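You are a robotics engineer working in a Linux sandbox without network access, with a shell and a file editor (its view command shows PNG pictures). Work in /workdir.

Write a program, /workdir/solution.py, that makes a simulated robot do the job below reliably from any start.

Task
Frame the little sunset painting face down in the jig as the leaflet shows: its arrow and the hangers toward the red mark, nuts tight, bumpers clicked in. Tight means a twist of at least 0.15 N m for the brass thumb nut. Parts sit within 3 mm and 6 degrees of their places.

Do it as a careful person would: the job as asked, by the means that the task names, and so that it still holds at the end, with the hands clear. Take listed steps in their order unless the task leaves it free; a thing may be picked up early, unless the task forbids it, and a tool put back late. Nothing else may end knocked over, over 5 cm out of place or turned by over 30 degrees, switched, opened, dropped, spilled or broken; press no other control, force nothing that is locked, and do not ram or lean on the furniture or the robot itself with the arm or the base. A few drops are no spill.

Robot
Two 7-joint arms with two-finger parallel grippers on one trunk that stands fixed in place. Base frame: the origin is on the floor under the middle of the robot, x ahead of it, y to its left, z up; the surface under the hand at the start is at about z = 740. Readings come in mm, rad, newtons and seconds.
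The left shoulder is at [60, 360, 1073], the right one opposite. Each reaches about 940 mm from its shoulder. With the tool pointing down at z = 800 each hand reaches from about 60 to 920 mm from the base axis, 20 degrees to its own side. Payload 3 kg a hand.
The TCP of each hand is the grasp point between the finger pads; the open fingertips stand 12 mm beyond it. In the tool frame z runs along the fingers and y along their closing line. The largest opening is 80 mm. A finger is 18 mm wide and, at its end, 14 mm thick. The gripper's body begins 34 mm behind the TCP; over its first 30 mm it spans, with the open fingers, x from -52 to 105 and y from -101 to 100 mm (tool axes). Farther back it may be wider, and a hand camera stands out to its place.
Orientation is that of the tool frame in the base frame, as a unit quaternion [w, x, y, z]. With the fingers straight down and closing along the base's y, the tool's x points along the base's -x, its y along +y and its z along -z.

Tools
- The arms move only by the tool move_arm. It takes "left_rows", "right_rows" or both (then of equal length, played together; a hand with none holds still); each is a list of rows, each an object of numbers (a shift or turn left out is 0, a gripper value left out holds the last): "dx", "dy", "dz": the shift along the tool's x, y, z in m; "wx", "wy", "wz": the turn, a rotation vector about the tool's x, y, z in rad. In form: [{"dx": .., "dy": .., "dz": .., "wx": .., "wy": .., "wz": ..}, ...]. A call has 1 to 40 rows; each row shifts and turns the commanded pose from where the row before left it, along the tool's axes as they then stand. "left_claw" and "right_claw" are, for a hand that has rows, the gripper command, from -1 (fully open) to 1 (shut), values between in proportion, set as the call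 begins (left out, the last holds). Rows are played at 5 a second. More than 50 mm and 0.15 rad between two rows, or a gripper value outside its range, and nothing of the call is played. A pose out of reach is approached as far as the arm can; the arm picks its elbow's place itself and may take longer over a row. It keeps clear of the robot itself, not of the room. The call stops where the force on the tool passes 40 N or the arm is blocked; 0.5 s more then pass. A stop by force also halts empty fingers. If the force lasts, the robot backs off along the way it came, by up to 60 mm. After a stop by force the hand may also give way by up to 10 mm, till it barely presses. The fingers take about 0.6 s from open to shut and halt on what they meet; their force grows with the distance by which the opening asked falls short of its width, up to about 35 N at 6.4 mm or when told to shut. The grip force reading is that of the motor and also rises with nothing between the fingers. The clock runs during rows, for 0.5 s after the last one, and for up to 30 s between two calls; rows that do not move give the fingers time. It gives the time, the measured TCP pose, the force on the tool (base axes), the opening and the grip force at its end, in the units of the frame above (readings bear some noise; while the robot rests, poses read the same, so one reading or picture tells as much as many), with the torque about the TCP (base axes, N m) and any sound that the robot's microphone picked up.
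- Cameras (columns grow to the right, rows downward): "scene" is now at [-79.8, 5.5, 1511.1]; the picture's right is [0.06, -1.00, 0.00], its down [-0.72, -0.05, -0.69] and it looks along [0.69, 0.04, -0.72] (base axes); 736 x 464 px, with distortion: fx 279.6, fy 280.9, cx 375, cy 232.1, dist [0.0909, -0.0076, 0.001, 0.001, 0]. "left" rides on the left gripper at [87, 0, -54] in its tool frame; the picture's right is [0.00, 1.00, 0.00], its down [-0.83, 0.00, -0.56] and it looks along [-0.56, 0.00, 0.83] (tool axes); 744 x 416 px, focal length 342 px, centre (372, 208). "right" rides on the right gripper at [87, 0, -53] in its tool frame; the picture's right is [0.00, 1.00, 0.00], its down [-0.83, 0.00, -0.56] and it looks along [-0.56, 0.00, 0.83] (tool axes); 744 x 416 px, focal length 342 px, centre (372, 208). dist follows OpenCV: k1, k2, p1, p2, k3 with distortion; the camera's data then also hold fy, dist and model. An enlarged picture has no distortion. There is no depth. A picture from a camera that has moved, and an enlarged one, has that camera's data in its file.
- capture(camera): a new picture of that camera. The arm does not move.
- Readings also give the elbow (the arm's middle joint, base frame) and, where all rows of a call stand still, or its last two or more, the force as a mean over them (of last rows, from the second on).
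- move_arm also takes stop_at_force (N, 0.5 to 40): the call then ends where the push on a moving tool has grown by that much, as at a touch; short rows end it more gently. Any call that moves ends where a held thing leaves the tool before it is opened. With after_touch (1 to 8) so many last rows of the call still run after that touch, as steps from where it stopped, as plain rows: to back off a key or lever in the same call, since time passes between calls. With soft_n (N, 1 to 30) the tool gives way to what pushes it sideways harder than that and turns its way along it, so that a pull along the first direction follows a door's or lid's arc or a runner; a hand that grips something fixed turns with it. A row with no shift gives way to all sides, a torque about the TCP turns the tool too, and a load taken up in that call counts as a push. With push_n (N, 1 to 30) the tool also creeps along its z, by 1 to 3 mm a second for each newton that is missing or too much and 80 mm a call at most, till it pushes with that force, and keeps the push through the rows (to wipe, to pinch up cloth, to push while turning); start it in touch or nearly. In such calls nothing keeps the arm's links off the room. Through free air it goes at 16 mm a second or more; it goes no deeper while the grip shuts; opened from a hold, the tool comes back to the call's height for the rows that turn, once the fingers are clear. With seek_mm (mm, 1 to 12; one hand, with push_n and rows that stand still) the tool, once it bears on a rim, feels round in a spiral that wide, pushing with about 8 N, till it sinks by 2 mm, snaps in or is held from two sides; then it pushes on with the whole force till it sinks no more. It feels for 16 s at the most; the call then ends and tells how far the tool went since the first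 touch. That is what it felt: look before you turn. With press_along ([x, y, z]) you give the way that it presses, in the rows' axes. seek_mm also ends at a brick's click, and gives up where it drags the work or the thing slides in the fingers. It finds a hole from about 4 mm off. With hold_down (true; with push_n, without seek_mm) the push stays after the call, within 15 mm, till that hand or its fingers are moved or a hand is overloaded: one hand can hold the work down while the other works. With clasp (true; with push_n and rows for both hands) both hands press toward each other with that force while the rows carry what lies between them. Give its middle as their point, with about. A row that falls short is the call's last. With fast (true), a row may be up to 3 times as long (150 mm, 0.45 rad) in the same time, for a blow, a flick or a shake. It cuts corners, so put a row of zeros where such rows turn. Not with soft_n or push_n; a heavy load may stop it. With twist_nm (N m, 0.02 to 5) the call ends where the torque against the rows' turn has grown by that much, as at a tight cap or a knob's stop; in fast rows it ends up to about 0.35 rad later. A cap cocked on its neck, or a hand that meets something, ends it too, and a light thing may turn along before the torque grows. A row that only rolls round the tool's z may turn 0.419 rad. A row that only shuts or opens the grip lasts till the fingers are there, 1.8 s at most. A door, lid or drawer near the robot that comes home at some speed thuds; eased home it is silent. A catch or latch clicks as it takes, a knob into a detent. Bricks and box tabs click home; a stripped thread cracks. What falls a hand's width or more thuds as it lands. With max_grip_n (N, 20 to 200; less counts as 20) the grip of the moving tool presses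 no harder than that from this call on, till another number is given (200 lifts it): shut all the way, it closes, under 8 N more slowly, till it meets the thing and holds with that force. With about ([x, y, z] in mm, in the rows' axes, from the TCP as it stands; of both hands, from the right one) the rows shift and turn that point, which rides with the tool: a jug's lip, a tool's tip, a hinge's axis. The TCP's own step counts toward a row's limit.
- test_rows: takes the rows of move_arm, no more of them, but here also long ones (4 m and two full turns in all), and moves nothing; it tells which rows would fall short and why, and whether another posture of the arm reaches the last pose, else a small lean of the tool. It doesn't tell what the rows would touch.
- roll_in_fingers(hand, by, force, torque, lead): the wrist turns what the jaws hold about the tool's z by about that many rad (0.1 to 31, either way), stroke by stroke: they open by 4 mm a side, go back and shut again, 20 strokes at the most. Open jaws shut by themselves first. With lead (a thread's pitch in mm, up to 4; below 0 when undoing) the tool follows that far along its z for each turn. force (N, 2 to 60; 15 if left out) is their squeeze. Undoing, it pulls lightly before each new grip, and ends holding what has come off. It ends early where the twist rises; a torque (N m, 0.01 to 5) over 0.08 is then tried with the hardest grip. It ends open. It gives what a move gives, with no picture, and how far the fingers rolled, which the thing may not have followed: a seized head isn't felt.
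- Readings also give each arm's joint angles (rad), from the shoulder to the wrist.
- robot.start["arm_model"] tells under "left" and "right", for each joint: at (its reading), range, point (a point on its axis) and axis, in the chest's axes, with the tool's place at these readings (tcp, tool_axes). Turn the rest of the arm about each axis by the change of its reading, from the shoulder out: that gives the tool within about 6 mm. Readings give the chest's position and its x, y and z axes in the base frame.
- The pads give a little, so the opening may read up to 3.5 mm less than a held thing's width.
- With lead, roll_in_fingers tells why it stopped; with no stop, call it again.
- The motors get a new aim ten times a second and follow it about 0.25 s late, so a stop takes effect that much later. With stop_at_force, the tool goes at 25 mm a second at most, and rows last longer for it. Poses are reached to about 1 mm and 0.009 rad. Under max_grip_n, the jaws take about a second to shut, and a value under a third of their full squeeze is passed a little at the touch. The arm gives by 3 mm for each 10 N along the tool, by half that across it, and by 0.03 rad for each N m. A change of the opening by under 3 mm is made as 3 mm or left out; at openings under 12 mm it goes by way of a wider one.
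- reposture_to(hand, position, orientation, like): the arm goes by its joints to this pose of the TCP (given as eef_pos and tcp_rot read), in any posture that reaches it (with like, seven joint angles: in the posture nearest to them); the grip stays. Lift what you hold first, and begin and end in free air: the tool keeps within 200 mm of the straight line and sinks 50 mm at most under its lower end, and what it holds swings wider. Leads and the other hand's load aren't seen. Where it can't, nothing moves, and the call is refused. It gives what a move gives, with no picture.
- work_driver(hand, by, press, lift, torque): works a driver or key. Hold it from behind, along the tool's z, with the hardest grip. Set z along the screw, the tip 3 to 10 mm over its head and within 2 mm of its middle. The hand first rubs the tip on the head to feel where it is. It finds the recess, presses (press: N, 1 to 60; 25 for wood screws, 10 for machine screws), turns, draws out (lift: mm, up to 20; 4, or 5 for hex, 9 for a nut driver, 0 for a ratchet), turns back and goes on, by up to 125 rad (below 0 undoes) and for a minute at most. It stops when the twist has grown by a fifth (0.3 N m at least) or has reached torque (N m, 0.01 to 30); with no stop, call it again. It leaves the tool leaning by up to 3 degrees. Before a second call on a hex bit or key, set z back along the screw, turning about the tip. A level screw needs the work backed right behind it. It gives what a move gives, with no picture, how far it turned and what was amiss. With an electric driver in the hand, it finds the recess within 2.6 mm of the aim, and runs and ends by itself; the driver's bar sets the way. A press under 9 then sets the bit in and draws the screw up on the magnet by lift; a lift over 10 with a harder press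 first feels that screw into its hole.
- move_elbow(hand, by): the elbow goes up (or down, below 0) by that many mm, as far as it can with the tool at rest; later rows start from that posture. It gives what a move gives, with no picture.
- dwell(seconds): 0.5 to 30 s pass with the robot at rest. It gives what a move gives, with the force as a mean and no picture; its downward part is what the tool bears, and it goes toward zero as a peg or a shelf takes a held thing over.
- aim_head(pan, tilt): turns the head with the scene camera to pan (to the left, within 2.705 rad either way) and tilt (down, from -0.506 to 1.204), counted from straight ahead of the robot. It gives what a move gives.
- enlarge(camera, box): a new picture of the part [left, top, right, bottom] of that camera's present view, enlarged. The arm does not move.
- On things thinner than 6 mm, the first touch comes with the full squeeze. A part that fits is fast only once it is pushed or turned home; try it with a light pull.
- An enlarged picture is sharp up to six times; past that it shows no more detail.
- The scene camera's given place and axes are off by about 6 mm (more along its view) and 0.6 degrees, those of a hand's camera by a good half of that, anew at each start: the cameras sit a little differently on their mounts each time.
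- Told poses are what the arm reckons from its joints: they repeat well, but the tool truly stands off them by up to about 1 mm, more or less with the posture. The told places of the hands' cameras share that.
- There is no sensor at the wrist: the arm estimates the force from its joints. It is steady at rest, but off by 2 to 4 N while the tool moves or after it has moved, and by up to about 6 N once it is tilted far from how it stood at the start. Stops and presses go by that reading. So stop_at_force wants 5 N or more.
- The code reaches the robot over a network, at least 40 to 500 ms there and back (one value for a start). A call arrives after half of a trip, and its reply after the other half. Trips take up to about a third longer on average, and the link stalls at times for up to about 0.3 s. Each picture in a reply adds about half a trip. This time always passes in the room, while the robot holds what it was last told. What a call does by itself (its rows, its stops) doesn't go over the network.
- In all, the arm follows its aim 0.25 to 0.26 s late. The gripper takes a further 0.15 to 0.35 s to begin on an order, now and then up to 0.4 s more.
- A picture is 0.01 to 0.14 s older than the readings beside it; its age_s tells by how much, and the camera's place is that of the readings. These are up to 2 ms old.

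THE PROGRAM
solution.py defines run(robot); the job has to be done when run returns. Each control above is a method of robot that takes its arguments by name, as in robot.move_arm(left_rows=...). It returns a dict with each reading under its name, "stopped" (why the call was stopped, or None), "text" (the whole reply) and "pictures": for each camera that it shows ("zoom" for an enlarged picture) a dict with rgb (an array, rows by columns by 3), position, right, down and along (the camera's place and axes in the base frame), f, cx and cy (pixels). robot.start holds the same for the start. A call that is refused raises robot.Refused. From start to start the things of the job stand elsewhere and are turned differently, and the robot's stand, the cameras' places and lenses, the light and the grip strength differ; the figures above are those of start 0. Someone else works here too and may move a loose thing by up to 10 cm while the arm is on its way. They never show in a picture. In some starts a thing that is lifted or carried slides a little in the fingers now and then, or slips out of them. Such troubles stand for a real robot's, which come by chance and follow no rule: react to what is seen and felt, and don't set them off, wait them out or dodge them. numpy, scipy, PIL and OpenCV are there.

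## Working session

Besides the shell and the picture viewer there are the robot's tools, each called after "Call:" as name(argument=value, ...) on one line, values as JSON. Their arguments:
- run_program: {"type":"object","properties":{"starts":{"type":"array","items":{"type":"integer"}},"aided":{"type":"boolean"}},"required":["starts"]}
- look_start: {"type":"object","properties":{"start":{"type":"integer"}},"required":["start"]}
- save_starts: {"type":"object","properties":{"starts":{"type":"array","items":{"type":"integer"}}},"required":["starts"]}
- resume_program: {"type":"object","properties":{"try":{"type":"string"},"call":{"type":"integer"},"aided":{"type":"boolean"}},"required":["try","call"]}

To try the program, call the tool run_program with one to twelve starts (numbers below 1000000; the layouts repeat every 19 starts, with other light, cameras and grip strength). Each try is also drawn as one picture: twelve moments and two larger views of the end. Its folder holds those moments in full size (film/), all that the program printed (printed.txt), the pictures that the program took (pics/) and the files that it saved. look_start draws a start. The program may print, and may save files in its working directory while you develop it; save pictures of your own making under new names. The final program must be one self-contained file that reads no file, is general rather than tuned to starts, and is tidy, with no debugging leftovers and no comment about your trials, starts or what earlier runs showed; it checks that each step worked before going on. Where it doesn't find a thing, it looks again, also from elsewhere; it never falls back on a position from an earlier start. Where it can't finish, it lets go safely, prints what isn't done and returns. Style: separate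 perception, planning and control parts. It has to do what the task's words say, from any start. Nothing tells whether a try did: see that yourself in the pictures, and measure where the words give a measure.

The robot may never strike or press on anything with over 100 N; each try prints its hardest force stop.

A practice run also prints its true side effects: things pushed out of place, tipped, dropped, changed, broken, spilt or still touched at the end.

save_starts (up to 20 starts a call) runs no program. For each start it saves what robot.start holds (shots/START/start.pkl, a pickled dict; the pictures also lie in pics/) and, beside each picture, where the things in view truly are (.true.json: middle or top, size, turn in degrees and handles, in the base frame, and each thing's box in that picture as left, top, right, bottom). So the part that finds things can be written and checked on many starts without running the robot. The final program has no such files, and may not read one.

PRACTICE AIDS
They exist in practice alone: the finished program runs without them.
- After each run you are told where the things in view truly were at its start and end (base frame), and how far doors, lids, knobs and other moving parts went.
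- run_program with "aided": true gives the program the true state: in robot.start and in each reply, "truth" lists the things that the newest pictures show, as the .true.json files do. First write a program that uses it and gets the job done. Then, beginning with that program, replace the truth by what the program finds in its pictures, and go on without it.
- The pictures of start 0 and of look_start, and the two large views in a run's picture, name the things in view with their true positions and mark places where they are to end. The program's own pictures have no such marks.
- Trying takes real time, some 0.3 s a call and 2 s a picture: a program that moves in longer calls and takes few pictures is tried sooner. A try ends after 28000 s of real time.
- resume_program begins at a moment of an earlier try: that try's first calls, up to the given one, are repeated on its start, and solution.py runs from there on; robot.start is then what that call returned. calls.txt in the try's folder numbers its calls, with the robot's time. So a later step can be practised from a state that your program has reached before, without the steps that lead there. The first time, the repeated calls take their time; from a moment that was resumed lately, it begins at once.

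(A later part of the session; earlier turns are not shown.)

```bash
cd /workdir; cat src/e_detect.py src/f_kinematics.py
```

```text
# =============================================================================
# Perception: finding things.
# =============================================================================

def blobs(mask, least):
    """The pixels of each patch of a mask that has at least so many."""
    count, labels, stats, _ = cv2.connectedComponentsWithStats(mask.astype(np.uint8))
    return [np.argwhere(labels == k)[:, ::-1] for k in range(1, count) if stats[k, cv2.CC_STAT_AREA] >= least]


def opened(mask, size):
    return cv2.morphologyEx(mask.astype(np.uint8), cv2.MORPH_OPEN, np.ones((size, size), np.uint8))


def footprint(view, pixels, height):
    """The smallest rectangle round pixels on a level plane: its pose, x along its short side, and its sides."""
    (x, y), sides, angle = cv2.minAreaRect(view.onto(pixels, height)[:, :2].astype(np.float32))
    return shift(x, y, height) @ turn(Z, angle + 90 * (sides[0] > sides[1])), sorted(sides)


def find_jig(view, height):
    """The jig, found by its green felt."""
    red, green, blue = view.balanced.transpose(2, 0, 1)
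    matches = []
    for pixels in blobs(opened((green > 1.02 * red) & (green > 1.05 * blue) & (green < 0.75), 5), 3000):
        pose, sides = footprint(view, pixels, height)
        if 130 < sides[0] < 230 and 170 < sides[1] < 290:
            for guess in (pose, pose @ turn(Z, 180)):
                match = fit(Body(JIG, guess), [view], (14, 10, 8, 6, 4, 3, 2, 1.5), lying(guess, 10))
                mark = view.tints(carry(match.body.pose, [(106, 0, 0)]))[0]
                if match.support > 0.3 and mark[0] > 2 * mark[1]:
                    matches.append(match)
    return max(matches, key=lambda match: match.support).body if matches else None


def calibrate(jig, views):
    """Fits the jig and the mounts of the cameras to views from many sides."""
    views = [view for view in views if len(Trace(view, jig).chosen) > 250]
    mounts = list({view.mount: None for view in views})
    for reach, depths in ((14, (-12, -8, -4, 0, 4, 8, 12)), (6, (-3, 0, 3))):
        slacks = []
        for view in views:
            sight = unit(jig.middle - view.eye)
            best = hunt(view, [Body(JIG, shift(*depth * sight) @ jig.pose) for depth in depths], reach)[0][1]
            slacks.append(best.middle - jig.middle)
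        match = fit(jig, views, (3, 2, 2, 1.5, 1, 1), lying(jig.pose, 10), mounts=mounts, slacks=slacks)
        jig = match.body
    return match


def calibrate_fingers(view):
    """Finds where the fingers truly are in a view of them."""
    bare = copy.copy(view)
    bare.opening = None
    fingers = Body(finger_shape(round(view.opening)), view.tool)
    match = fit(fingers, [bare], (2, 1.5, 1, 0.7, 0.5, 0.4), Prior(view.tool, (2, 2, 2), (0.02,) * 3), play=0.01)
    if match.support > 0.5:
        view.mount.tool = inverse(view.told) @ placed(view.tool, match.body.pose[:3, 3])


def locate(view, views, guesses, reach, screens=(), tries=2):
    """The best fit of a large thing that lies within reach of one of the guesses."""
    found = hunt(view, guesses, reach, screens, density=min(1.0, 30 / reach))[:tries]
    coarse = (reach / 12,) if reach > 40 else ()
    views = [other for other in views if len(Trace(other, found[0][1], screens).chosen) > 30] or [view]
    matches = [fit(body, views, coarse + (4, 3, 2, 1.5, 1), lying(body.pose, 1), screens) for _, body in found]
    return max(matches, key=lambda match: match.evidence * match.support)


def clear_of(view, bodies):
    """The mask of the pixels that none of the bodies, nor a finger, covers."""
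    mask = np.ones(view.rgb.shape[:2], np.uint8)
    for body in (*view.screens, *bodies):
        for solid in body.shape.solids:
            corners = carry(body.pose, solid.corners)
            if np.all((corners - view.eye) @ view.pose[:3, 2] > 5):
                cv2.fillConvexPoly(mask, cv2.convexHull(np.round(view.project(corners)).astype(np.int32)), 0)
    return mask > 0


def patches(views, test, height, short, long, covered=()):
    """The footprints of the patches whose colour passes a test and whose sides lie in the given ranges."""
    for view in views:
        mask = test(*view.balanced.transpose(2, 0, 1)) & clear_of(view, covered)
        for pixels in blobs(opened(mask, 5), 800):
            pose, sides = footprint(view, pixels, height)
            if short[0] < sides[0] < short[1] and long[0] < sides[1] < long[1]:
                yield view, pose, sides


def find_bars(views, table, screens):
    """The dark bars that stand on the table."""
    def dark(red, green, blue):
        return (red + green + blue < 1.6) & (green < 1.03 * red) & (blue > 0.6 * red)

    bars = []
    for view, widest in [(view, widest) for widest in (70, 130) for view in views]:
        hiding = [*screens, *bars]
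        for _, pose, sides in patches([view], dark, table + 10, (18, widest), (90, 330), hiding):
            guesses = [set_down(shape, pose @ turn(Z, 90 + flip + yaw), (*pose[:2, 3], table))
                       for shape in (HANGER_BAR, SHORT_BAR) for flip in (0, 180) for yaw in np.arange(-9, 10, 1.5)]
            match = locate(view, views, guesses, max(sides[0] / 2, abs(230 - sides[1]) / 2) + 8, hiding, tries=4)
            if match.support > 0.42 and not any(bar.overlaps(match.body) for bar in bars):
                bars.append(named_bar(match.body, views))
    return bars


def named_bar(bar, views):
    """Tells the long bars apart by the brass of the hangers."""
    if bar.shape is SHORT_BAR:
        return bar
    points = carry(bar.pose, np.vstack([ring(circle(5, x, STUD_INSET, 8), BAR_HEIGHT + 2) for x in (-60, 60)]))
    tints = np.vstack([view.tints(points[view.shows(points)]) for view in views])
    return Body(HANGER_BAR if np.mean(tints[:, 2] < 0.6 * tints[:, 1]) > 0.4 else DRILLED_BAR, bar.pose)


def find_painting(views, table):
    """The painting face up on its rack. Its sky is pink and its sea blue."""
    def vivid(red, green, blue):
        colours = np.stack([red, green, blue])
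        paint = (blue > 1.15 * green) | (blue > 1.4 * red) | (red > 2 * green)
        paint &= colours.max(0) > 1.25 * colours.min(0)
        return cv2.morphologyEx(paint.astype(np.uint8), cv2.MORPH_CLOSE, np.ones((9, 9), np.uint8)) > 0

    foot = table + RACK.high[2]
    for view, pose, _ in patches(views, vivid, foot + PAINTING_THICKNESS, (95, 165), (150, 220)):
        guesses = [set_down(PAINTING, pose @ turn(Z, yaw) @ turn(X, 180), (*pose[:2, 3], foot)) for yaw in range(-8, 9)]
        match = locate(view, views, guesses, 25)
        if match.support > 0.4:
            points = carry(match.body.pose, [(x, y, 0) for x in (-40, -30, 30, 40) for y in range(-75, 76, 15)])
            tints = view.tints(points)
            warmth = tints[:, 0] / tints.sum(1)
            sea, sky = (np.median(half) for half in np.split(warmth, 2))
            return Body(PAINTING, match.body.pose @ turn(Z, 180 * (sea > sky)))
    return None


def find_board(views, table, screens):
    """The wooden board on which some of the parts lie."""
    def wooden(red, green, blue):
        return (red > 1.15 * green) & (green > 1.25 * blue)

    for view, pose, _ in patches(views, wooden, table + 8, (120, 200), (200, 300), screens):
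        guesses = [set_down(BOARD, pose @ turn(Z, flip + yaw), (*pose[:2, 3], table))
                   for flip in (0, 180) for yaw in range(-8, 9)]
        match = locate(view, views, guesses, 30, screens)
        if match.support > 0.4:
            return match.body
    return None


def find_leaflet(view, jig):
    """The leaflet, which leans back behind the jig."""
    guesses = [Body(LEAFLET, jig.pose @ shift(260, 0, -JIG_THICKNESS) @ turn(Z, yaw) @ turn(Y, -60))
               for yaw in range(-24, 25, 3)]
    for reach in (170, 30):
        guess = hunt(view, guesses, reach, density=0.45 if reach > 100 else 1.0)[0][1]
        guesses = [Body(LEAFLET, placed(turn(Z, yaw) @ guess.pose, guess.pose[:3, 3])) for yaw in range(-5, 6)]
    match = locate(view, [view], guesses, 15)
    return match.body, match.support


def ground_under(point, bodies, table):
    """The height of the highest surface at a place."""
    column = np.c_[np.tile(point[:2], (120, 1)), table + 0.5 * np.arange(120)]
    height = table
    for body in bodies:
        if np.linalg.norm(body.middle[:2] - point[:2]) < body.shape.radius:
            local = carry(inverse(body.pose), column)
            inside = np.any([solid.gap(local) < 0 for solid in body.shape.solids], axis=0)
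            height = max(height, column[inside, 2].max(initial=table - 0.25) + 0.25)
    return height


def odd_spots(view, known, table):
    """The places where a view shows edges of several directions that no known body accounts for."""
    scale = view.scale(view.onto(view.size / 2, table))
    dx, dy = (cv2.Sobel(view.image, cv2.CV_32F, *order, scale=0.25) for order in ((1, 0), (0, 1)))
    xx, xy, yy = (np.sum(a * b, axis=2) for a, b in ((dx, dx), (dx, dy), (dy, dy)))
    firm = np.clip((np.sqrt(xx + yy) / (view.image.mean(2) + 25) - 0.04) / 0.08, 0, 1)
    free = clear_of(view, [body for body in known if body.shape not in (JIG, BOARD)]).astype(np.uint8)
    for body in known:
        trace = Trace(view, body)
        half = trace.along * (0.6 * body.shape.spacing * trace.scale)[:, None]
        cv2.polylines(free, np.round(np.stack([trace.pixels - half, trace.pixels + half], 1)).astype(np.int32), False, 0)
    weight = firm * cv2.erode(free, np.ones((2 * round(0.8 * scale + 1) + 1,) * 2, np.uint8)) / (xx + yy + 1e-6)
    xx, xy, yy = (cv2.GaussianBlur(weight * term, (0, 0), 6 * scale) for term in (xx, xy, yy))
    oddness = scale * ((xx + yy) / 2 - np.hypot((xx - yy) / 2, xy))
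    peaks = np.argwhere((oddness == ndimage.maximum_filter(oddness, round(12 * scale))) & (oddness > 0.11))
    return [(oddness[y, x], view.onto((x, y), table + 10)) for y, x in peaks]


def colour_class(tints):
    """Which kinds of part could have each of these colours."""
    red, green, blue = tints.T
    yellow = (blue < 0.62 * green) & (green > 0.68 * red) & (green < 1.08 * red)
    glare = (tints.min(1) > 0.7) & (blue < 1.02 * green)
    return {PEG: yellow, NUT: yellow | glare & (green > 1.0),
            CLIP: (tints.min(1) > 0.78 * tints.max(1)) & (green > 0.5),
            BUMPER: (blue > 0.45 * green) & (blue < 0.9 * green) & (green > 0.58 * red) & (green < 0.92 * red)}


def colour_support(body, views, screens=()):
    """The share of a body's inner points that show in its own colour."""
    inner = body.inner
    tints = np.vstack([view.tints(inner[view.shows(inner, screens=screens)]) for view in views])
    return np.mean(colour_class(tints)[body.shape]) if len(tints) else 0.0


def recognise(views, spot, shapes, screens, reach, tries=3):
    """Fits of small parts that lie near a spot on the ground, the best first. views[0] is searched."""
    matches = []
    for shape in shapes:
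        found = []
        for tip, headings in LIES[shape]:
            guesses = [set_down(shape, turn(Z, yaw) @ tip, spot) for yaw in headings]
            ranked = hunt(views[0], guesses, reach, screens, density=1.6)
            found += ranked[:1] + [pair for pair in ranked if angle_apart(pair[1].pose, ranked[0][1].pose) > 90][:1]
        found = [pair for pair in found if pair[0] > 0.2 and colour_support(pair[1], views[:1], screens) > 0.35]
        for _, body in sorted(found, key=lambda pair: -pair[0])[:tries]:
            match = fit(body, views, (3, 2.5, 2, 1.5, 1, 1), Prior(body.pose, (5, 5, 2), (8, 8, 15)), screens)
            match.support *= min(1.0, colour_support(match.body, views, screens) / 0.6)
            matches.append(match)
    return sorted(matches, key=lambda match: -match.merit)


def views_of(point, views, screens, most=4):
    """The views that show a place best, one for each camera position."""
    around = point + ring(circle(16, sides=8), 6)
    ranked = []
    for view in views:
        share = np.mean(view.shows(around, screens=screens))
        if share > 0.3:
            ranked.append((share ** 2 * view.scale(point) * unit(view.eye - point)[2], view))
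    chosen = []
    for _, view in sorted(ranked, key=lambda pair: -pair[0]):
        if all(np.linalg.norm(view.eye - other.eye) > 20 for other in chosen):
            chosen.append(view)
    return chosen[:most]


def find_small(views, known, table, wanted=lambda spot: True):
    """The fits of the small parts that the views show beside the known bodies, the best first."""
    spots = sorted((pair for view in views for pair in odd_spots(view, known, table)), key=lambda pair: -pair[0])
    matches, tried = [], []
    for _, spot in spots:
        if not wanted(spot) or any(np.linalg.norm(spot - other) < 9 for other in tried):
            continue
        tried.append(spot)
        if any(match.body.gap(spot[None]) < 4 for match in matches if match.support > 0.6):
            continue
        spot = np.r_[spot[:2], ground_under(spot, [b for b in known if b.shape in (JIG, BOARD)], table)]
        screens = [body for body in known if body.shape not in (JIG, BOARD, LEAFLET)]
        chosen = views_of(spot, views, screens)
        if chosen:
            around = spot + np.vstack([ring(circle(radius, sides=12), 8) for radius in (3, 6, 9)])
            classes = colour_class(chosen[0].tints(around))
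            shapes = [shape for shape in LIES if classes[shape].mean() > 0.07]
            found = recognise(chosen, spot, shapes, screens, 17)[:1]
            matches += [match for match in found if match.support > 0.4 and match.balance > 0.45
                        and not any(match.body.overlaps(body) for body in known)]
    kept = []
    for match in sorted(matches, key=lambda match: -match.merit):
        if not any(match.body.overlaps(other.body) for other in kept):
            kept.append(match)
    return kept


# =============================================================================
# Planning: the postures of an arm.
# =============================================================================

class Chain:
    """The kinematics of one arm, worked out for many postures at once."""

    REST = np.array([0.0, 0.1, 0.0, 2.1, 0.0, 0.9, -0.8])
    STIFFNESS = np.array([0.4, 0.2, 1.0, 0.1, 1.0, 0.2, 0.02])
    STRETCHED = 0.55  # the elbow's angle beyond which the arm is too straight to steer

    def __init__(self, model, chest):
        self.at = np.array(model["at"])
        self.limits = np.array(model["range"])
        self.limits[3, 0] = self.STRETCHED
        self.points = carry(chest, model["point"])
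        self.axes = unit(np.array(model["axis"]) @ chest[:3, :3].T)
        self.tool = chest @ from_axes(*model["tool_axes"], model["tcp"])
        self.crossers = np.cross(np.eye(3), self.axes[:, None])

    def forward(self, joints):
        """The tool's poses, and a point and the direction of each joint's axis."""
        angles = (np.atleast_2d(joints) - self.at)[:, :, None, None]
        turns = np.eye(3) + np.sin(angles) * self.crossers + (1 - np.cos(angles)) * (self.crossers @ self.crossers)
        pose = np.tile(np.eye(4), (len(angles), 1, 1))
        link = pose.copy()
        points, axes = [], []
        for k in range(7):
            points.append(pose[:, :3, :3] @ self.points[k] + pose[:, :3, 3])
            axes.append(pose[:, :3, :3] @ self.axes[k])
            link[:, :3, :3] = turns[:, k]
            link[:, :3, 3] = self.points[k] - turns[:, k] @ self.points[k]
            pose = pose @ link
        return pose @ self.tool, np.stack(points, 1), np.stack(axes, 1)

    def room(self, joints):
        """How far each joint is from its nearer stop, in rad."""
        return np.minimum(joints - self.limits[:, 0], self.limits[:, 1] - joints)

    def strain(self, joints):
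        """How awkward postures are."""
        cramped = np.maximum(0.55 - self.room(joints), 0)
        return np.sum(self.STIFFNESS * (joints - self.REST) ** 2 + 12 * cramped ** 2, axis=-1)

    def follow(self, poses, joints, rounds=30, relax=0.25):
        """Postures that reach poses, found from the given ones, and whether they do."""
        joints = np.array(np.broadcast_to(joints, (len(poses), 7)))
        for k in range(rounds + 1):
            now, points, axes = self.forward(joints)
            twist = Rotation.from_matrix(poses[:, :3, :3] @ now[:, :3, :3].transpose(0, 2, 1)).as_rotvec()
            error = np.c_[(poses[:, :3, 3] - now[:, :3, 3]) / 300, twist]
            if k == rounds:
                return joints, np.abs(error).max(1) < 0.004
            slopes = np.concatenate([np.cross(axes, now[:, None, :3, 3] - points) / 300, axes], axis=2)
            cramped = np.maximum(0.55 - self.room(joints), 0) * np.sign(joints - self.limits.mean(1))
            ease = -relax * np.clip(self.STIFFNESS * (joints - self.REST) + 12 * cramped, -0.5, 0.5)
            ease *= k < rounds - 6
            wanted = error - np.einsum("nij,ni->nj", slopes, ease)
            square = slopes.transpose(0, 2, 1) @ slopes + 1e-3 * np.eye(6)
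            step = ease + (slopes @ np.linalg.solve(square, wanted[..., None]))[..., 0]
            step /= np.maximum(1, np.abs(step).max(1, keepdims=True) / 0.5)
            joints = np.clip(joints + step, self.limits[:, 0] + 0.06, self.limits[:, 1] - 0.06)

    def solve(self, poses):
        """The easiest posture for each pose and its strain, which is infinite out of reach."""
        poses, back = np.unique(np.round(np.reshape(poses, (-1, 4, 4)), 4) + 0.0, axis=0, return_inverse=True)
        seeds = np.tile(self.REST, (2, len(poses), 1))
        seeds[:, :, 6] = [[-2.3], [0.7]]
        joints, reached = self.follow(np.tile(poses, (2, 1, 1)), seeds.reshape(-1, 7))
        strain = np.where(reached, self.strain(joints), np.inf).reshape(2, -1)
        best = (strain.argmin(0)[back.ravel()], back.ravel())
        return joints.reshape(2, -1, 7)[best], strain[best]
```

```bash
cd /workdir; cat src/g_plan.py src/h_arm.py src/i_moves.py; cat dev/debug.py dev/x1.py dev/build.sh dev/lib.py
```

```text
# =============================================================================
# Planning: what is where, how to take hold of it, and where to put it down.
# =============================================================================

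class World:
    """What is known of the table and the things on it."""

    def __init__(self, jig):
        self.jig = jig
        self.fixtures = [jig]  # things that are to stay where they are
        self.loose = []        # parts that are not built in
        self.built = {}        # parts that are, by their place
        self.top = []          # points known to lie over the table

    @property
    def table(self):
        return self.jig.pose[2, 3] - JIG_THICKNESS

    def bodies(self, *but):
        every = self.fixtures + list(self.built.values()) + [part for part in self.loose if part.certain]
        return [body for body in every if body not in but]

    def ground(self, point, *but):
        return ground_under(point, [body for body in self.bodies(*but) if body.shape not in LIES], self.table)

    def clearance(self, body, *but, beyond=12.0):
        gaps = [body.clearance(other, beyond) for other in self.bodies(*but)]
        return min(body.corners[:, 2].min() - self.table, beyond, *gaps)

    def admits(self, tool, opening, *but, heights=(0, 10, 25, 50)):
        """Whether the hand can come down to a pose without touching anything."""
        return all(self.clearance(Body(shape, raised(tool, height)), *but, beyond=gap + 1) > gap
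                   for height in heights for shape, gap in ((finger_shape(round(opening)), 0.6), (PALM, 3.0)))

    def bar_place(self, side):
        """Sides count counter-clockwise from the red mark."""
        return self.jig.pose @ turn(Z, 90 * side) @ shift(FRAME_HALF[side % 2] + MITRE_EASE) @ turn(Z, 90)


MITRE_EASE = 0.25  # how far each bar is set outward, so that the mitres have some room


@dataclass(eq=False)
class Part(Body):
    """A loose part with the views that showed it, and how well they did."""
    support: float = 1.0
    views: list = field(default_factory=list)

    @property
    def certain(self):
        return self.support > 0.55


@dataclass(eq=False)
class Grip:
    """The tool's pose in a part's frame, and the width of the part between the pads."""
    tool: np.ndarray
    width: float
    cost: float = 0.0


def grips_from_above(tip, yaws, width, tilts=(0,), cost=0.0):
    """Grips with the middle of the fingertips at a point of the part."""
    return [Grip(shift(*tip) @ shift(z=6 * abs(math.sin(math.radians(tilt)))) @ turn(Z, yaw) @ turn(Y, tilt)
                 @ DOWN @ shift(z=-FINGER_TIP), width, cost + abs(tilt) / 15) for yaw in yaws for tilt in tilts]


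LEANS = (0, -12, 12, -24, 24)
BAR_GRIPS = [grip for x in (0, -30, 30)
             for grip in grips_from_above((x, BAR_WIDTH / 2, 7), (0, 180), BAR_WIDTH, LEANS, abs(x) / 20)]
# The grips with which a part can be built in.
GRIPS = {
    **{bar: BAR_GRIPS for bar in BARS},
    PEG: grips_from_above((0, 0, 0.5), (90, 270), 22, LEANS),
    CLIP: grips_from_above((6, 0, 0), (0, 180), 14, LEANS) + grips_from_above((15, 0, 0.5), (0, 180), 14, LEANS, 0.5),
    NUT: grips_from_above((0, 0, 3.5), range(0, 360, 15), 21.8),
    BUMPER: grips_from_above((0, 0, 0.5), range(0, 360, 15), 14),
}
ROUND, REVERSIBLE = (NUT, BUMPER), (PEG, BUMPER)


@dataclass(eq=False)
class Plan:
    """Which arm takes a part and how. Without a place, the part is only put down elsewhere."""
    arm: object
    grip: Grip
    opening: float
    place: object = None
    goal: np.ndarray = None


def opening_for(world, part, grip):
    """How far the fingers can be open on their way down to a grip, or None if they cannot get there."""
    for spare in (12, 7):
        if world.admits(part.pose @ grip.tool, grip.width + spare, part):
            return grip.width + spare
    return None


def plan_direct(world, arms, part, goals, liked=None):
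    """A grip with which one arm can both take a part and build it in at one of the goals."""
    spins = range(0, 360, 30) if part.shape in ROUND else (0, 180) if part.shape is PEG else (0,)
    ends = [(place, goal @ turn(Z, spin)) for place, goal in goals.items() for spin in spins]
    grips = GRIPS[part.shape]
    picks = np.array([part.pose @ grip.tool for grip in grips])
    costs = []
    for arm in arms:
        pick = arm.chain.solve(picks)[1] + [grip.cost for grip in grips] + habit(arm, picks, liked)
        seat = arm.chain.solve([goal @ grip.tool for grip in grips for _, goal in ends])[1]
        costs.append(pick[:, None] + 2 * seat.reshape(len(grips), -1))
    costs, openings = np.array(costs), {}
    for a, g, e in zip(*np.unravel_index(np.argsort(costs, axis=None), costs.shape)):
        if costs[a, g, e] > 12:
            break
        if g not in openings:
            openings[g] = opening_for(world, part, grips[g])
        if openings[g] and world.admits(raised(ends[e][1] @ grips[g].tool, 8), grips[g].width + 8, part):
            return Plan(arms[a], grips[g], openings[g], *ends[e])
    return None


def habit(arm, tools, liked):
    """A cost that keeps a new plan near the one that an arm is already following."""
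    if liked is None:
        return np.zeros(len(tools))
    return np.array([1.0 if arm is not liked else min(1.0, angle_apart(tool, arm.pose) / 20) for tool in tools])


def sight(target, span, yaw, lean):
    """The tool's pose from which its camera looks at a target, leaning from the vertical."""
    camera = turn(Z, yaw) @ turn(Y, angle_between(CAMERA[:3, 2], Z) - lean) @ DOWN @ CAMERA
    return placed(camera, target) @ shift(z=-span) @ inverse(CAMERA)


def plan_sight(world, arms, target, span, ways):
    """The arm and pose that look at a target most easily. ways are triples of yaw, lean and cost."""
    tools = [sight(target, span, yaw, lean) for yaw, lean, _ in ways]
    options = []
    for arm in arms:
        joints, strain = arm.chain.solve(tools)
        costs = strain + [cost for *_, cost in ways] + 0.1 * np.abs(joints - arm.joints).max(1)
        options += [(cost, arm, tool) for cost, tool in zip(costs, tools) if np.isfinite(cost)]
    for _, arm, tool in sorted(options, key=lambda option: option[0]):
        if world is None or world.clearance(Body(PALM, tool), beyond=30) >= 30:
            return arm, tool
    return None, None


# =============================================================================
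# Control: the robot and its arms.
# =============================================================================

class Link:
    """The robot with its newest readings."""

    def __init__(self, robot):
        self.robot = robot
        self.readings = dict(robot.start)

    def call(self, control, **arguments):
        reply = getattr(self.robot, control)(**arguments)
        self.readings.update(reply)
        return reply


class Arm:
    """One arm with its gripper and camera."""

    ROW_MM, ROW_DEGREES = 45.0, 8.0

    def __init__(self, link, side):
        self.link, self.side = link, side
        start = link.readings
        self.chain = Chain(start["arm_model"][side], from_axes(*start["chest axes"], start["chest position"]))
        self.mount = Mount()
        self.lens = start["pictures"][side]
        self.bias = np.zeros(3)  # from the told place of the tool to where its camera finds it
        self.aim = self.pose     # the pose last commanded
        self.load = None         # the thing held, with its pose in the tool's frame
        self.parked = False

    def reading(self, name):
        return np.array(self.link.readings[f"{self.side}_{name}"])

    @property
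    def pose(self):
        pose = shift(*self.reading("eef_pos") + self.bias)
        pose[:3, :3] = Rotation.from_quat(np.roll(self.reading("tcp_rot"), -1)).as_matrix()
        return pose

    @property
    def joints(self):
        return self.reading("joint angles")

    @property
    def opening(self):
        return float(self.reading("grip_width"))

    @property
    def force(self):
        return self.reading("wrist_force")

    def rows_through(self, poses, step):
        rows, last = [], self.aim
        for pose in poses:
            whole = step_of(inverse(last) @ pose)
            count = max(1, math.ceil(max(np.linalg.norm(whole[:3]) / step,
                                         math.degrees(np.linalg.norm(whole[3:])) / self.ROW_DEGREES) - 1e-6))
            stops = [last @ nudge(whole * k / count) for k in range(count + 1)]
            rows += [step_of(inverse(a) @ b) for a, b in zip(stops, stops[1:])]
            last = pose
        names, scales = ("dx", "dy", "dz", "wx", "wy", "wz"), (1e-3,) * 3 + (1,) * 3
        return [dict(zip(names, (row * scales).tolist())) for row in rows]

    def move(self, *poses, step=ROW_MM, opening=None, rest=0, **options):
        """Goes straight through poses and stands still for some rows. Returns why it was stopped, or None."""
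        rows = self.rows_through(poses, step) + [{"dz": 0.0}] * rest
        if opening is not None:
            options[f"{self.side}_claw"] = float(np.clip(1 - opening / 40, -1, 1))
        stopped = None
        while rows and not stopped:
            stopped = self.link.call("move_arm", **{f"{self.side}_rows": rows[:40]}, **options)["stopped"]
            rows = rows[40:]
        self.aim = poses[-1] if poses else self.aim
        yielded = stopped or "push_n" in options or "soft_n" in options
        if yielded or distance(self.aim, self.pose) > 3 or angle_apart(self.aim, self.pose) > 2:
            self.aim = self.pose
        return stopped

    def swing_to(self, pose, joints):
        """Goes to a pose by the joints. Returns whether the robot agreed to."""
        quaternion = np.roll(Rotation.from_matrix(pose[:3, :3]).as_quat(), 1)
        try:
            reply = self.link.call("reposture_to", hand=self.side, position=(pose[:3, 3] - self.bias).tolist(),
                                   orientation=quaternion.tolist(), like=joints.tolist())
        except self.link.robot.Refused as refusal:
            print("refused", refusal)
            return False
        self.aim = self.pose
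        return not reply["stopped"] and distance(self.aim, pose) < 10

    def settle(self, pose, lift=3.0, within=0.15, rounds=4):
        """Comes down on a pose again and again, till the arm's own error is taken out.
        Returns the pose to aim at for that."""
        aim = pose
        for _ in range(rounds):
            self.move(raised(aim, lift), aim, rest=1)
            error = step_of(inverse(self.pose) @ pose)
            if np.linalg.norm(error[:3]) < within and np.degrees(np.linalg.norm(error[3:])) < 1.5 * within:
                break
            aim = self.aim @ nudge(0.9 * error)
        return self.aim

    def look(self, points=None, margin=0.0):
        """A picture from the hand's camera: all of it, or enlarged to show points with a margin in mm."""
        if points is None:
            picture = self.link.call("capture", camera=self.side)["pictures"][self.side]
        else:
            picture = self.link.call("enlarge", camera=self.side, box=self.box(points, margin))["pictures"]["zoom"]
        view = View(picture, self.mount, self.opening)
        change = view.tool[:3, 3] - self.pose[:3, 3]
        self.bias, self.aim = self.bias + change, shift(*change) @ self.aim
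        return view

    def box(self, points, margin):
        size = np.array(self.lens["rgb"].shape[1::-1], float)
        local = carry(inverse(self.pose @ inverse(self.mount.tool) @ self.mount.correction), points)
        scale = self.lens["f"] / np.maximum(local[:, 2:], 20)
        pixels = local[:, :2] * scale + (self.lens["cx"], self.lens["cy"])
        low, high = np.clip([(pixels - margin * scale).min(0), (pixels + margin * scale).max(0)], 0, size)
        half = size * np.clip(np.max((high - low) / size), 1 / 6, 1) / 2
        middle = np.clip((low + high) / 2, half, size - half)
        return np.clip([middle - half, middle + half], 0, size).ravel().tolist()


class Setback(Exception):
    """Something did not go as planned, and has to be tried again."""


class Crew:
    """Both arms, and how they get about over the table."""

    CRUISE = 135.0  # the tool's height over the table between two places

    def __init__(self, robot):
        self.link = Link(robot)
        self.arms = self.left, self.right = [Arm(self.link, side) for side in ("left", "right")]
        self.world = None

    def other(self, arm):
        return self.right if arm is self.left else self.left

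    def cruising(self, pose):
        """The pose over this one at the height for travel."""
        return pose if self.world is None else raised(pose, max(0.0, self.world.table + self.CRUISE - pose[2, 3]))

    def rise(self, arm):
        if distance(self.cruising(arm.pose), arm.pose) > 10:
            arm.move(self.cruising(arm.pose))

    def park(self, arm):
        if not arm.parked:
            self.swing(arm, shift(*arm.chain.points[0] * (1, 1.45, 1) + (270, 0, -20)) @ DOWN)
            arm.parked = True

    def travel(self, arm, pose, alone=True):
        """Takes the tool to the travel height over a pose, in the posture that suits that pose."""
        if alone:
            self.park(self.other(arm))
        arm.parked = False
        self.swing(arm, pose)

    def swing(self, arm, pose):
        target = self.cruising(pose)
        joints, strain = arm.chain.solve([pose, target])
        followed, reached = arm.chain.follow(target[None], joints[0], rounds=12)
        joints = followed[0] if reached[0] and np.isfinite(strain[0]) else joints[1]
        if distance(arm.pose, placed(arm.pose, target[:3, 3]) ) < 1 and angle_apart(arm.pose, target) < 1:
            return
        self.rise(arm)
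        if self.free_swing(arm, joints) and arm.swing_to(target, joints):
            return
        for wrist in (arm.joints[6], joints[6]):
            hub = np.r_[(arm.joints[0] + joints[0]) / 2, -0.15, 0, 2.2, 0, 0.8, wrist]
            arm.swing_to(arm.chain.forward(hub)[0][0], hub)
        if not arm.swing_to(target, joints):
            raise Setback(f"the {arm.side} arm does not get where it should")

    def free_swing(self, arm, joints):
        """Whether the hand and its load stay clear of everything while the joints run to these angles."""
        if self.world is None:
            return True
        riders = [Body(PALM, np.eye(4)), Body(finger_shape(round(arm.opening)), np.eye(4))]
        riders += [arm.load] if arm.load else []
        tools = arm.chain.forward(np.linspace(arm.joints, joints, 16))[0]
        gaps = [min(self.world.clearance(Body(rider.shape, tool @ rider.pose), beyond=25) for rider in riders)
                for tool in tools]
        return min(gaps) >= min(gaps[0], gaps[-1], 25) - 3

    def view_of(self, arms, target, span, ways):
        """Takes one of the arms to look at a target. Returns the arm, or None if neither can."""
        arm, tool = plan_sight(self.world, arms, target, span, ways)
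        if arm:
            self.travel(arm, tool)
            arm.move(tool, rest=2)
        return arm


def from_above(yaw):
    return [(yaw, lean, (lean / 15) ** 2) for lean in range(-30, 31, 10)]


def slanting(yaw, lean):
    return [(yaw + turned, lean + more, abs(turned) / 20 + more / 10) for turned in (-20, 0, 20) for more in (0, 10, 20)]


def survey(crew):
    """Finds the jig, calibrates both cameras on it, and finds the other things."""
    jig = None
    for arm, x, y, span, yaw in ((crew.left, 600, 100, 470, 0), (crew.right, 550, -100, 470, 0),
                                 (crew.left, 650, 250, 420, 180), (crew.right, 650, -250, 420, 180)):
        if crew.view_of([arm], (x, y, 750), span, [(yaw, lean, abs(lean - 15) / 10) for lean in range(-25, 36, 10)]):
            first = arm.look()
            jig = find_jig(first, 752)
        if jig:
            break
    if jig is None:
        raise Setback("the jig is nowhere to be seen")
    world = crew.world = World(jig)
    tops, slants, fingers = [], [first], []
    for arm, rows, sides in ((crew.left, (60, 400), ((-90, 35), (-25, 45))),
                             (crew.right, (-180, -420), ((90, 40), (25, 45)))):
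        if arm is crew.left:
            crew.view_of([arm], carry(jig.pose, (310, 0, 50)), 420, slanting(0, 45))
            leaflet_view = arm.look()
        for x, y, yaw in ((-80, rows[0], 0), (-80, rows[1], 0), (100, rows[1], 180), (100, rows[0], 180)):
            if crew.view_of([arm], carry(jig.pose, (x, y, -7)), 330, from_above(yaw)):
                tops.append(arm.look())
        fingers.append(arm.look(carry(arm.pose, box_corners((-9, 9), (-56, 56), (-8, 11)))))
        for yaw, lean in sides:
            if crew.view_of([arm], jig.pose[:3, 3], 290, slanting(yaw, lean)):
                slants.append(arm.look())
    jig.pose = calibrate(jig, tops + slants).body.pose
    for view in fingers:
        calibrate_fingers(view)
    table = world.table
    painting = find_painting(tops + slants, table)
    rack = set_down(RACK, turn(Z, heading(painting.pose[:3, 0])), (*painting.pose[:2, 3], table))
    board = find_board(tops + slants, table, [jig, painting])
    world.fixtures += [body for body in (rack, board, find_leaflet(leaflet_view, jig)[0]) if body]
    world.loose.append(Part(PAINTING, painting.pose))
    world.loose += [Part(bar.shape, bar.pose) for bar in find_bars(tops + slants, table, [jig, painting])]
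    near_jig = lambda spot: np.all(np.abs(carry(inverse(jig.pose), spot)[:2] - (10, -70)) < (240, 470))
    for match in find_small(tops, world.bodies(), table, near_jig):
        world.loose.append(Part(match.body.shape, match.body.pose, match.support,
                                views_of(match.body.middle - 6 * Z, tops, [painting], 3)))


# ---- development harness (not part of the final program) ----
import pickle,time,io,os,glob
np.set_printoptions(linewidth=200,precision=2,suppress=True)
K=np.array([1,1,1,57.3,57.3,57.3])
def ps(T): return f"{T[:3,3].round(2)} {Rotation.from_matrix(T[:3,:3]).as_euler('ZYX',degrees=True).round(1)}"
SH={v:k for k,v in NAMES.items()}
DBG=dict(calls=0,n=0,t0=time.time())
class _P(pickle.Pickler):
    def persistent_id(s,o):
        if isinstance(o,Shape) and o in NAMES: return ('s',NAMES[o])
        if o is DBG.get('robot'): return ('r','')
        if isinstance(o,type) and o.__module__==__name__: return ('c',o.__name__)
class _U(pickle.Unpickler):
    def persistent_load(s,p): return SH[p[1]] if p[0]=='s' else DBG.get('robot') if p[0]=='r' else globals()[p[1]]
def _vstate(v): d={k:x for k,x in v.__dict__.items() if k!='image'}; d['rgb']=cv2.imencode('.png',v.rgb.astype(np.uint8))[1]; return d
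def _vset(v,d): v.__dict__.update(d); v.rgb=cv2.imdecode(d['rgb'],1).astype(np.float32); v.image=cv2.GaussianBlur(v.rgb,(0,0),0.7)
View.__getstate__=_vstate; View.__setstate__=_vset
def dump(o,name):
    with open(name,'wb') as f: _P(f).dump(o)
def undump(name): return _U(open(name,'rb')).load()
def checkpoint(o,name): dump((DBG['calls'],DBG['n'],o),f"ck_{name}.pkl"); print(f"CHECKPOINT {name} call {DBG['calls']} t={DBG['link'].readings['time_s']} real={time.time()-DBG['t0']:.0f}")
def restore(path):
    DBG['calls'],DBG['n'],o=undump(path); return o
_call=Link.call
def _counted(s,control,**a):
    DBG['link']=s; r=_call(s,control,**a); DBG['calls']+=1; return r
Link.call=_counted
def draw(v,bodies,screens=(),gain=1.25):
    im=np.clip(255*(v.rgb[:,:,::-1]/255)**(1/gain),0,255).astype(np.uint8)
    for i,b in enumerate(bodies):
        for p in Trace(v,b,[o for o in list(bodies)+list(screens) if o is not b]).pixels:
            x,y=np.round(p).astype(int); im[y:y+2,x:x+2]=((255,60,0),(0,0,255),(0,200,0))[i%3]
    return np.ascontiguousarray(im[::-1,::-1])
def show(tag,v,*bodies):
    DBG['n']+=1; name=f"d{DBG['n']:03d}_{tag.replace(' ','_')}"; cv2.imwrite(name+'.jpg',draw(v,bodies),[1,90]); dump((v,bodies),name+'.pkl'); return name
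def run(robot):
    DBG['robot']=robot
    crew=Crew(robot); survey(crew); w=crew.world
    print(ps(w.jig.pose),[(NAMES[p.shape][0],p.middle.round().tolist(),round(p.support,2)) for p in w.loose if p.shape in BARS])
    checkpoint(crew,'survey')
    for arm,(x,y,yaw) in ((crew.left,(70,80,45)),(crew.left,(70,-90,-45)),(crew.right,(-60,-80,100))):
        T=w.jig.pose@shift(x,y,FINGER_TIP)@turn(Z,yaw)@DOWN
        crew.travel(arm,T); arm.move(raised(T,20),rest=2,opening=20); print('first',step_of(inverse(raised(T,20))@arm.pose)*K); arm.look()
        for d in ((0,0),(.4,.1),(-.3,.6)):
            P=raised(T,20)@shift(*d); aim=P; out=[]
            for k in range(4):
                arm.move(raised(aim,3),aim,rest=1); e=step_of(inverse(arm.pose)@P); out.append(f'{np.linalg.norm(e[:2]):.2f}/{e[2]:.1f}/{np.linalg.norm(e[3:])*57:.2f}'); aim=arm.aim@nudge(.9*e)
            a=arm.aim; arm.move(raised(a,-4),rest=1); e=step_of(inverse(arm.pose)@raised(P,-4)); print(*out,'down4',(e*K).round(2))
        arm.move(raised(T,4),rest=2); f0=arm.force
        st=arm.move(raised(T,-4),step=1,stop_at_force=6); print('touch',st,round(arm.pose[2,3]-T[2,3],2),arm.force-f0)
        arm.move(rest=3); print('   after',round(arm.pose[2,3]-T[2,3],2),arm.force-f0)
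        crew.rise(arm)
#!/bin/bash
# build.sh [extra files]: concatenates src parts (+ dev extras) into solution.py
cd /workdir; cat src/[a-z]_*.py "$@" > solution.py; python3 -c "import ast;ast.parse(open('solution.py').read())"; wc -l solution.py
import sys,glob,pickle,time
sys.path.insert(0,'/workdir/dev')
from mont import mont
for f in sorted(glob.glob('/workdir/src/[a-z]_*.py')): exec(compile(open(f).read(),f,'exec'))
np.set_printoptions(linewidth=200,precision=2,suppress=True)
def mkview(p,mounts):
    v=View(dict(p,rgb=cv2.imdecode(p['rgb'],1)),mounts[p['side']],p['opening']); v.p=p; return v
def draw(v,bodies,crop=None,k=1,gain=1.0,screens=()):
    im=np.clip(255*(v.rgb[:,:,::-1]/255)**(1/gain),0,255).astype(np.uint8)
    im=cv2.resize(im,None,fx=k,fy=k,interpolation=cv2.INTER_CUBIC)
    for b in bodies:
        for p in Trace(v,b,[o for o in list(bodies)+list(screens) if o is not b]).pixels:
            x,y=np.round((p+0.5)*k-0.5).astype(int); im[y:y+1,x:x+1]=(255,0,0); cv2.circle(im,(x,y),1,(255,60,0),-1) if k>1 else None
    if crop is not None:
        c=np.round(v.project(np.array(crop[0]))*k).astype(int); w,h=crop[1:]
        c=np.clip(c,(w,h),np.array(im.shape[1::-1])-(w,h)); im=im[c[1]-h:c[1]+h,c[0]-w:c[0]+w]
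    return im
def ps(T): return f"{T[:3,3].round(2)} {Rotation.from_matrix(T[:3,:3]).as_euler('ZYX',degrees=True).round(1)}"
def survey(s):
    f=sorted(glob.glob(f'/workdir/runs/*_start{s}/survey.pkl'))[-1]
    p,t=pickle.load(open(f,'rb')); m={'left':Mount(),'right':Mount()}
    return [mkview(x,m) for x in p],m,t
```

View /workdir/start0/pics/000_scene.png

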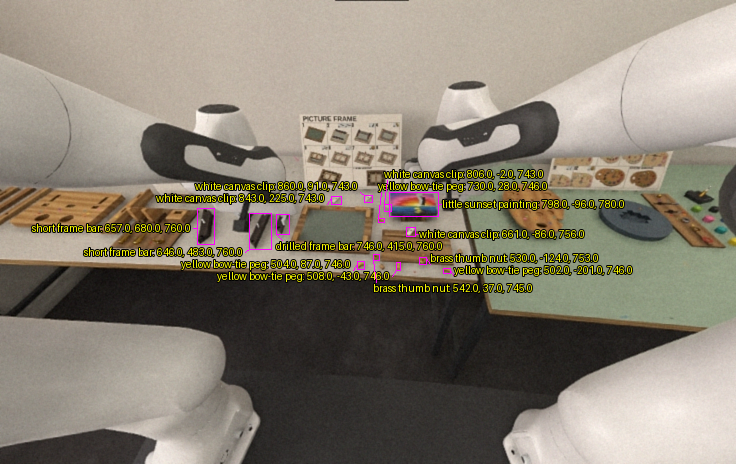

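```bash
cd /workdir; ls runs; ls runs/012_start2 | head -30; ls runs/012_start2/pics | head -40; sed -n 1,60p survey.txt; cat runs/012_start2/printed.txt
```

```text
002_start0
003_start0
004_start0
005_start0
006_start19
007_start19
008_start17
009_start4
010_start0
011_start0
011_start1
011_start2
011_start3
012_start2
calls.txt
ck_survey.pkl
film
film.png
pics
printed.txt
solution.py
000_left.json
000_left.png
000_right.json
000_right.png
000_scene.json
000_scene.png
004_left.json
004_left.png
008_left.json
008_left.png
012_left.json
012_left.png
015_left.json
015_left.png
019_left.json
019_left.png
023_left.json
023_left.png
024_zoom.json
024_zoom.png
027_left.json
027_left.png
031_left.json
031_left.png
036_right.json
036_right.png
040_right.json
040_right.png
044_right.json
044_right.png
047_right.json
047_right.png
048_zoom.json
048_zoom.png
052_right.json
052_right.png
056_right.json
056_right.png
061_left.json
061_left.png
== start 0 [447.7, 324.0, 996.7] [518.2, -137.1, 1025.7] [0.1, -0.2, 1072.9] [0.065, 0.806] [1.0, -0.0002, 0.0]
    brass thumb nut [530.0, -124.0, 753.0] [22.0, 22.0, 11.0] -139.0 0 [748.0, 759.0] 
    brass thumb nut [542.0, 37.0, 745.0] [22.0, 22.0, 11.0] -169.0 0 [740.0, 751.0] 
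    brass thumb nut [858.0, -230.0, 745.0] [22.0, 22.0, 11.0] 33.0 0 [740.0, 751.0] 
    drilled frame bar [746.0, 415.0, 760.0] [231.0, 32.0, 41.0] 2.0 0 [740.0, 781.0] 
    hanger frame bar [761.0, 553.0, 760.0] [231.0, 32.0, 41.0] -4.0 0 [740.0, 781.0] 
    little sunset painting [798.0, -96.0, 780.0] [178.0, 127.0, 16.0] -86.0 0 [772.0, 788.0] 
    short frame bar [646.0, 483.0, 760.0] [180.0, 32.0, 41.0] 1.0 0 [740.0, 781.0] 
    short frame bar [657.0, 680.0, 760.0] [180.0, 32.0, 41.0] -160.0 0 [740.0, 781.0] 
    white canvas clip [661.0, -86.0, 756.0] [14.0, 42.0, 11.0] 61.0 0 [751.0, 762.0] 
    white canvas clip [806.0, -2.0, 743.0] [14.0, 42.0, 11.0] -48.0 7 [735.0, 751.0] 
    white canvas clip [843.0, 225.0, 743.0] [14.0, 42.0, 11.0] 60.0 7 [735.0, 751.0] 
    white canvas clip [860.0, 91.0, 743.0] [14.0, 42.0, 11.0] 56.0 7 [735.0, 751.0] 
    yellow bow-tie peg [502.0, -201.0, 746.0] [22.0, 12.0, 13.0] 83.0 0 [740.0, 753.0] 
    yellow bow-tie peg [504.0, 87.0, 746.0] [22.0, 12.0, 13.0] -48.0 0 [740.0, 753.0] 
    yellow bow-tie peg [508.0, -43.0, 746.0] [22.0, 12.0, 13.0] -2.0 0 [740.0, 753.0] 
    yellow bow-tie peg [730.0, 28.0, 746.0] [22.0, 12.0, 13.0] -102.0 0 [740.0, 753.0] 
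== start 1 [582.9, 147.9, 1066.3] [501.2, -282.9, 1046.9] [0.1, -0.1, 1073.1] [0.059, 0.857] [1.0, -0.0002, 0.0]
    brass thumb nut [436.0, 36.0, 745.0] [22.0, 22.0, 11.0] 126.0 0 [740.0, 751.0] 
    brass thumb nut [616.0, -95.0, 745.0] [22.0, 22.0, 11.0] -180.0 0 [740.0, 751.0] 
    brass thumb nut [638.0, -329.0, 745.0] [22.0, 22.0, 11.0] 45.0 0 [740.0, 751.0] 
    drilled frame bar [580.0, 306.0, 760.0] [231.0, 32.0, 41.0] 175.0 0 [740.0, 781.0] 
    hanger frame bar [621.0, 428.0, 760.0] [231.0, 32.0, 41.0] 1.0 0 [740.0, 781.0] 
    little sunset painting [700.0, -192.0, 780.0] [178.0, 127.0, 16.0] -77.0 0 [772.0, 788.0] 
    short frame bar [562.0, 366.0, 760.0] [180.0, 32.0, 41.0] 2.0 0 [740.0, 781.0] 
    short frame bar [612.0, 567.0, 760.0] [180.0, 32.0, 41.0] 145.0 0 [740.0, 781.0] 
    white canvas clip [431.0, -49.0, 743.0] [14.0, 42.0, 11.0] 109.0 7 [735.0, 751.0] 
    white canvas clip [495.0, -51.0, 745.0] [14.0, 42.0, 11.0] 97.0 180 [740.0, 751.0] 
    white canvas clip [587.0, 131.0, 755.0] [14.0, 42.0, 11.0] 29.0 7 [747.0, 763.0] 
    white canvas clip [603.0, 33.0, 755.0] [14.0, 42.0, 11.0] 49.0 7 [747.0, 763.0] 
    yellow bow-tie peg [424.0, -105.0, 754.0] [22.0, 12.0, 13.0] 104.0 0 [748.0, 761.0] 
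    yellow bow-tie peg [588.0, -319.0, 746.0] [22.0, 12.0, 13.0] 92.0 0 [740.0, 753.0] 
    yellow bow-tie peg [594.0, -59.0, 746.0] [22.0, 12.0, 13.0] -167.0 0 [740.0, 753.0] 
    yellow bow-tie peg [670.0, -89.0, 746.0] [22.0, 12.0, 13.0] -171.0 0 [740.0, 753.0] 
== start 2 [650.4, 204.9, 1006.9] [568.5, -360.6, 1081.8] [-0.1, -0.1, 1073.0] [0.045, 0.799] [1.0, -0.0002, 0.0]
    brass thumb nut [509.0, 158.0, 745.0] [22.0, 22.0, 11.0] -74.0 0 [740.0, 751.0] 
    brass thumb nut [663.0, -308.0, 753.0] [22.0, 22.0, 11.0] -166.0 0 [748.0, 759.0] 
    brass thumb nut [833.0, 72.0, 745.0] [22.0, 22.0, 11.0] 10.0 0 [740.0, 751.0] 
    drilled frame bar [703.0, 296.0, 760.0] [231.0, 32.0, 41.0] -8.0 0 [740.0, 781.0] 
    hanger frame bar [630.0, 457.0, 760.0] [231.0, 32.0, 41.0] 2.0 0 [740.0, 781.0] 
    little sunset painting [791.0, -208.0, 780.0] [178.0, 127.0, 16.0] -91.0 0 [772.0, 788.0] 
    short frame bar [732.0, 371.0, 760.0] [180.0, 32.0, 41.0] -1.0 0 [740.0, 781.0] 
    short frame bar [732.0, 552.0, 760.0] [180.0, 32.0, 41.0] -23.0 0 [740.0, 781.0] 
    white canvas clip [499.0, 80.0, 743.0] [14.0, 42.0, 11.0] -108.0 7 [735.0, 751.0] 
    white canvas clip [512.0, 19.0, 743.0] [14.0, 42.0, 11.0] 159.0 7 [735.0, 751.0] 
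    white canvas clip [571.0, -183.0, 751.0] [14.0, 42.0, 11.0] 171.0 7 [743.0, 759.0] 
    white canvas clip [830.0, -59.0, 743.0] [14.0, 42.0, 11.0] -72.0 7 [735.0, 751.0] 
    yellow bow-tie peg [535.0, -190.0, 754.0] [22.0, 12.0, 13.0] 39.0 0 [748.0, 761.0] 
    yellow bow-tie peg [615.0, -109.0, 754.0] [22.0, 12.0, 13.0] 93.0 0 [748.0, 761.0] 
    yellow bow-tie peg [673.0, -387.0, 746.0] [22.0, 12.0, 13.0] 33.0 0 [740.0, 753.0] 
    yellow bow-tie peg [836.0, 27.0, 746.0] [22.0, 12.0, 13.0] 113.0 0 [740.0, 753.0] 
== start 3 [543.8, 155.2, 1000.5] [543.0, -362.2, 1058.8] [0.1, -0.0, 1073.0] [0.117, 0.902] [1.0, -0.0002, 0.0]
    brass thumb nut [445.0, -65.0, 745.0] [22.0, 22.0, 11.0] 171.0 0 [740.0, 751.0] 
    brass thumb nut [467.0, -169.0, 753.0] [22.0, 22.0, 11.0] 102.0 0 [748.0, 759.0] 
    brass thumb nut [581.0, -87.0, 745.0] [22.0, 22.0, 11.0] -118.0 0 [740.0, 751.0] 
    drilled frame bar [513.0, 314.0, 760.0] [231.0, 32.0, 41.0] -2.0 0 [740.0, 781.0] 
    hanger frame bar [526.0, 439.0, 760.0] [231.0, 32.0, 41.0] -35.0 0 [740.0, 781.0] 
    little sunset painting [656.0, -223.0, 780.0] [178.0, 127.0, 16.0] -83.0 0 [772.0, 788.0] 
    short frame bar [636.0, 575.0, 760.0] [180.0, 32.0, 41.0] 170.0 0 [740.0, 781.0] 
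    short frame bar [692.0, 202.0, 760.0] [180.0, 32.0, 41.0] 85.0 0 [740.0, 781.0] 
[675.04 104.29 752.51] [ 0.1 -0.   0. ] [('h', [630.0, 456.0, 762.0], 1.0), ('d', [703.0, 296.0, 762.0], 1.0), ('s', [731.0, 551.0, 762.0], 1.0), ('s', [732.0, 371.0, 762.0], 1.0)]
CHECKPOINT survey call 46 t=64.1 real=81
first [ 0.07 -0.11 -0.45  0.12  0.07  0.02]
0.26/0.3/0.14 0.06/0.1/0.14 0.15/-0.2/0.14 0.16/0.2/0.44 down4 [-0.15 -0.07 -0.18  0.36  0.26 -0.02]
0.10/0.5/0.14 0.20/0.0/0.14 0.21/0.0/0.14 0.75/-0.3/0.33 down4 [-0.6   0.45 -0.28  0.26  0.21 -0.02]
0.20/0.6/0.14 0.45/-0.2/0.14 0.26/0.0/0.14 0.49/0.3/0.38 down4 [-0.38 -0.39 -0.18  0.21  0.32 -0.02]
touch stopped in row 3 (left hand): the force on the tool changed by as much as was asked; the commanded pose now lies on the row's line, as far along as the tool got 4.52 [ 0.2  1.4 -1.1]
   after 4.52 [-2.   0.3 -0.2]
first [ 0.32  0.17 -0.2   0.23 -0.1   0.08]
0.76/0.6/0.27 0.36/0.2/0.27 0.14/0.1/0.56 0.31/-0.1/0.31 down4 [-0.3  -0.07  0.06  0.14 -0.18 -0.08]
0.46/0.7/0.27 0.35/0.2/0.27 0.68/-0.3/0.52 0.65/0.2/0.27 down4 [ 0.59 -0.46  0.16 -0.23  0.1  -0.08]
0.40/0.6/0.27 0.11/0.2/0.27 0.46/-0.5/0.54 0.21/0.1/0.27 down4 [-0.25  0.32  0.16 -0.23  0.1  -0.08]
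touch stopped in row 4 (left hand): the force on the tool changed by as much as was asked; the commanded pose now lies on the row's line, as far along as the tool got 14.46 [  6.5  -3.5 -14.6]
   after 14.66 [  9.3  -4.7 -14.3]
first [ 0.33  0.12  0.4   0.34 -0.27 -0.34]
0.67/-0.1/0.55 0.45/0.2/0.37 0.38/-0.7/0.43 0.87/0.3/0.50 down4 [ 0.12 -0.74  0.17 -0.3  -0.22  0.34]
0.54/0.1/0.55 0.09/-0.1/0.35 0.81/0.3/0.29 0.59/-0.0/0.29 down4 [ 0.62 -0.12 -0.23  0.19 -0.17 -0.15]
0.55/-0.6/0.64 0.40/0.7/0.34 0.31/-0.7/0.36 0.50/0.6/0.23 down4 [-0.28  0.35  0.17 -0.15 -0.04  0.18]
touch stopped in row 7 (right hand): the force on the tool changed by as much as was asked; the commanded pose now lies on the row's line, as far along as the tool got 1.57 [ 0.  -0.5 -0.2]
   after 1.67 [ 0.  -0.6 -0.3]
```

```bash
cd /workdir; python3 dev/mont.py /tmp/m.jpg 2 -1 runs/012_start2/pics/004_left.png runs/012_start2/pics/008_left.png runs/012_start2/pics/036_right.png runs/012_start2/pics/040_right.png runs/012_start2/pics/044_right.png runs/012_start2/pics/061_left.png; cat dev/mont.py
```

```text
import sys,cv2,numpy as np
def mont(files,out,cols=2,scale=1.0,rot=False):
    ims=[cv2.imread(f) if isinstance(f,str) else f for f in files]
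    if rot: ims=[i[::-1,::-1] for i in ims]
    ims=[cv2.resize(i,None,fx=scale,fy=scale,interpolation=cv2.INTER_AREA if scale<1 else cv2.INTER_CUBIC) for i in ims]
    h=max(i.shape[0] for i in ims);w=max(i.shape[1] for i in ims)
    rows=-(-len(ims)//cols)
    o=np.zeros((rows*h,cols*w,3),np.uint8)
    for k,i in enumerate(ims):
        o[k//cols*h:k//cols*h+i.shape[0],k%cols*w:k%cols*w+i.shape[1]]=i
    cv2.imwrite(out,o)
if __name__=='__main__':
    mont(sys.argv[4:],sys.argv[1],int(sys.argv[2]),abs(float(sys.argv[3])),float(sys.argv[3])<0)
```

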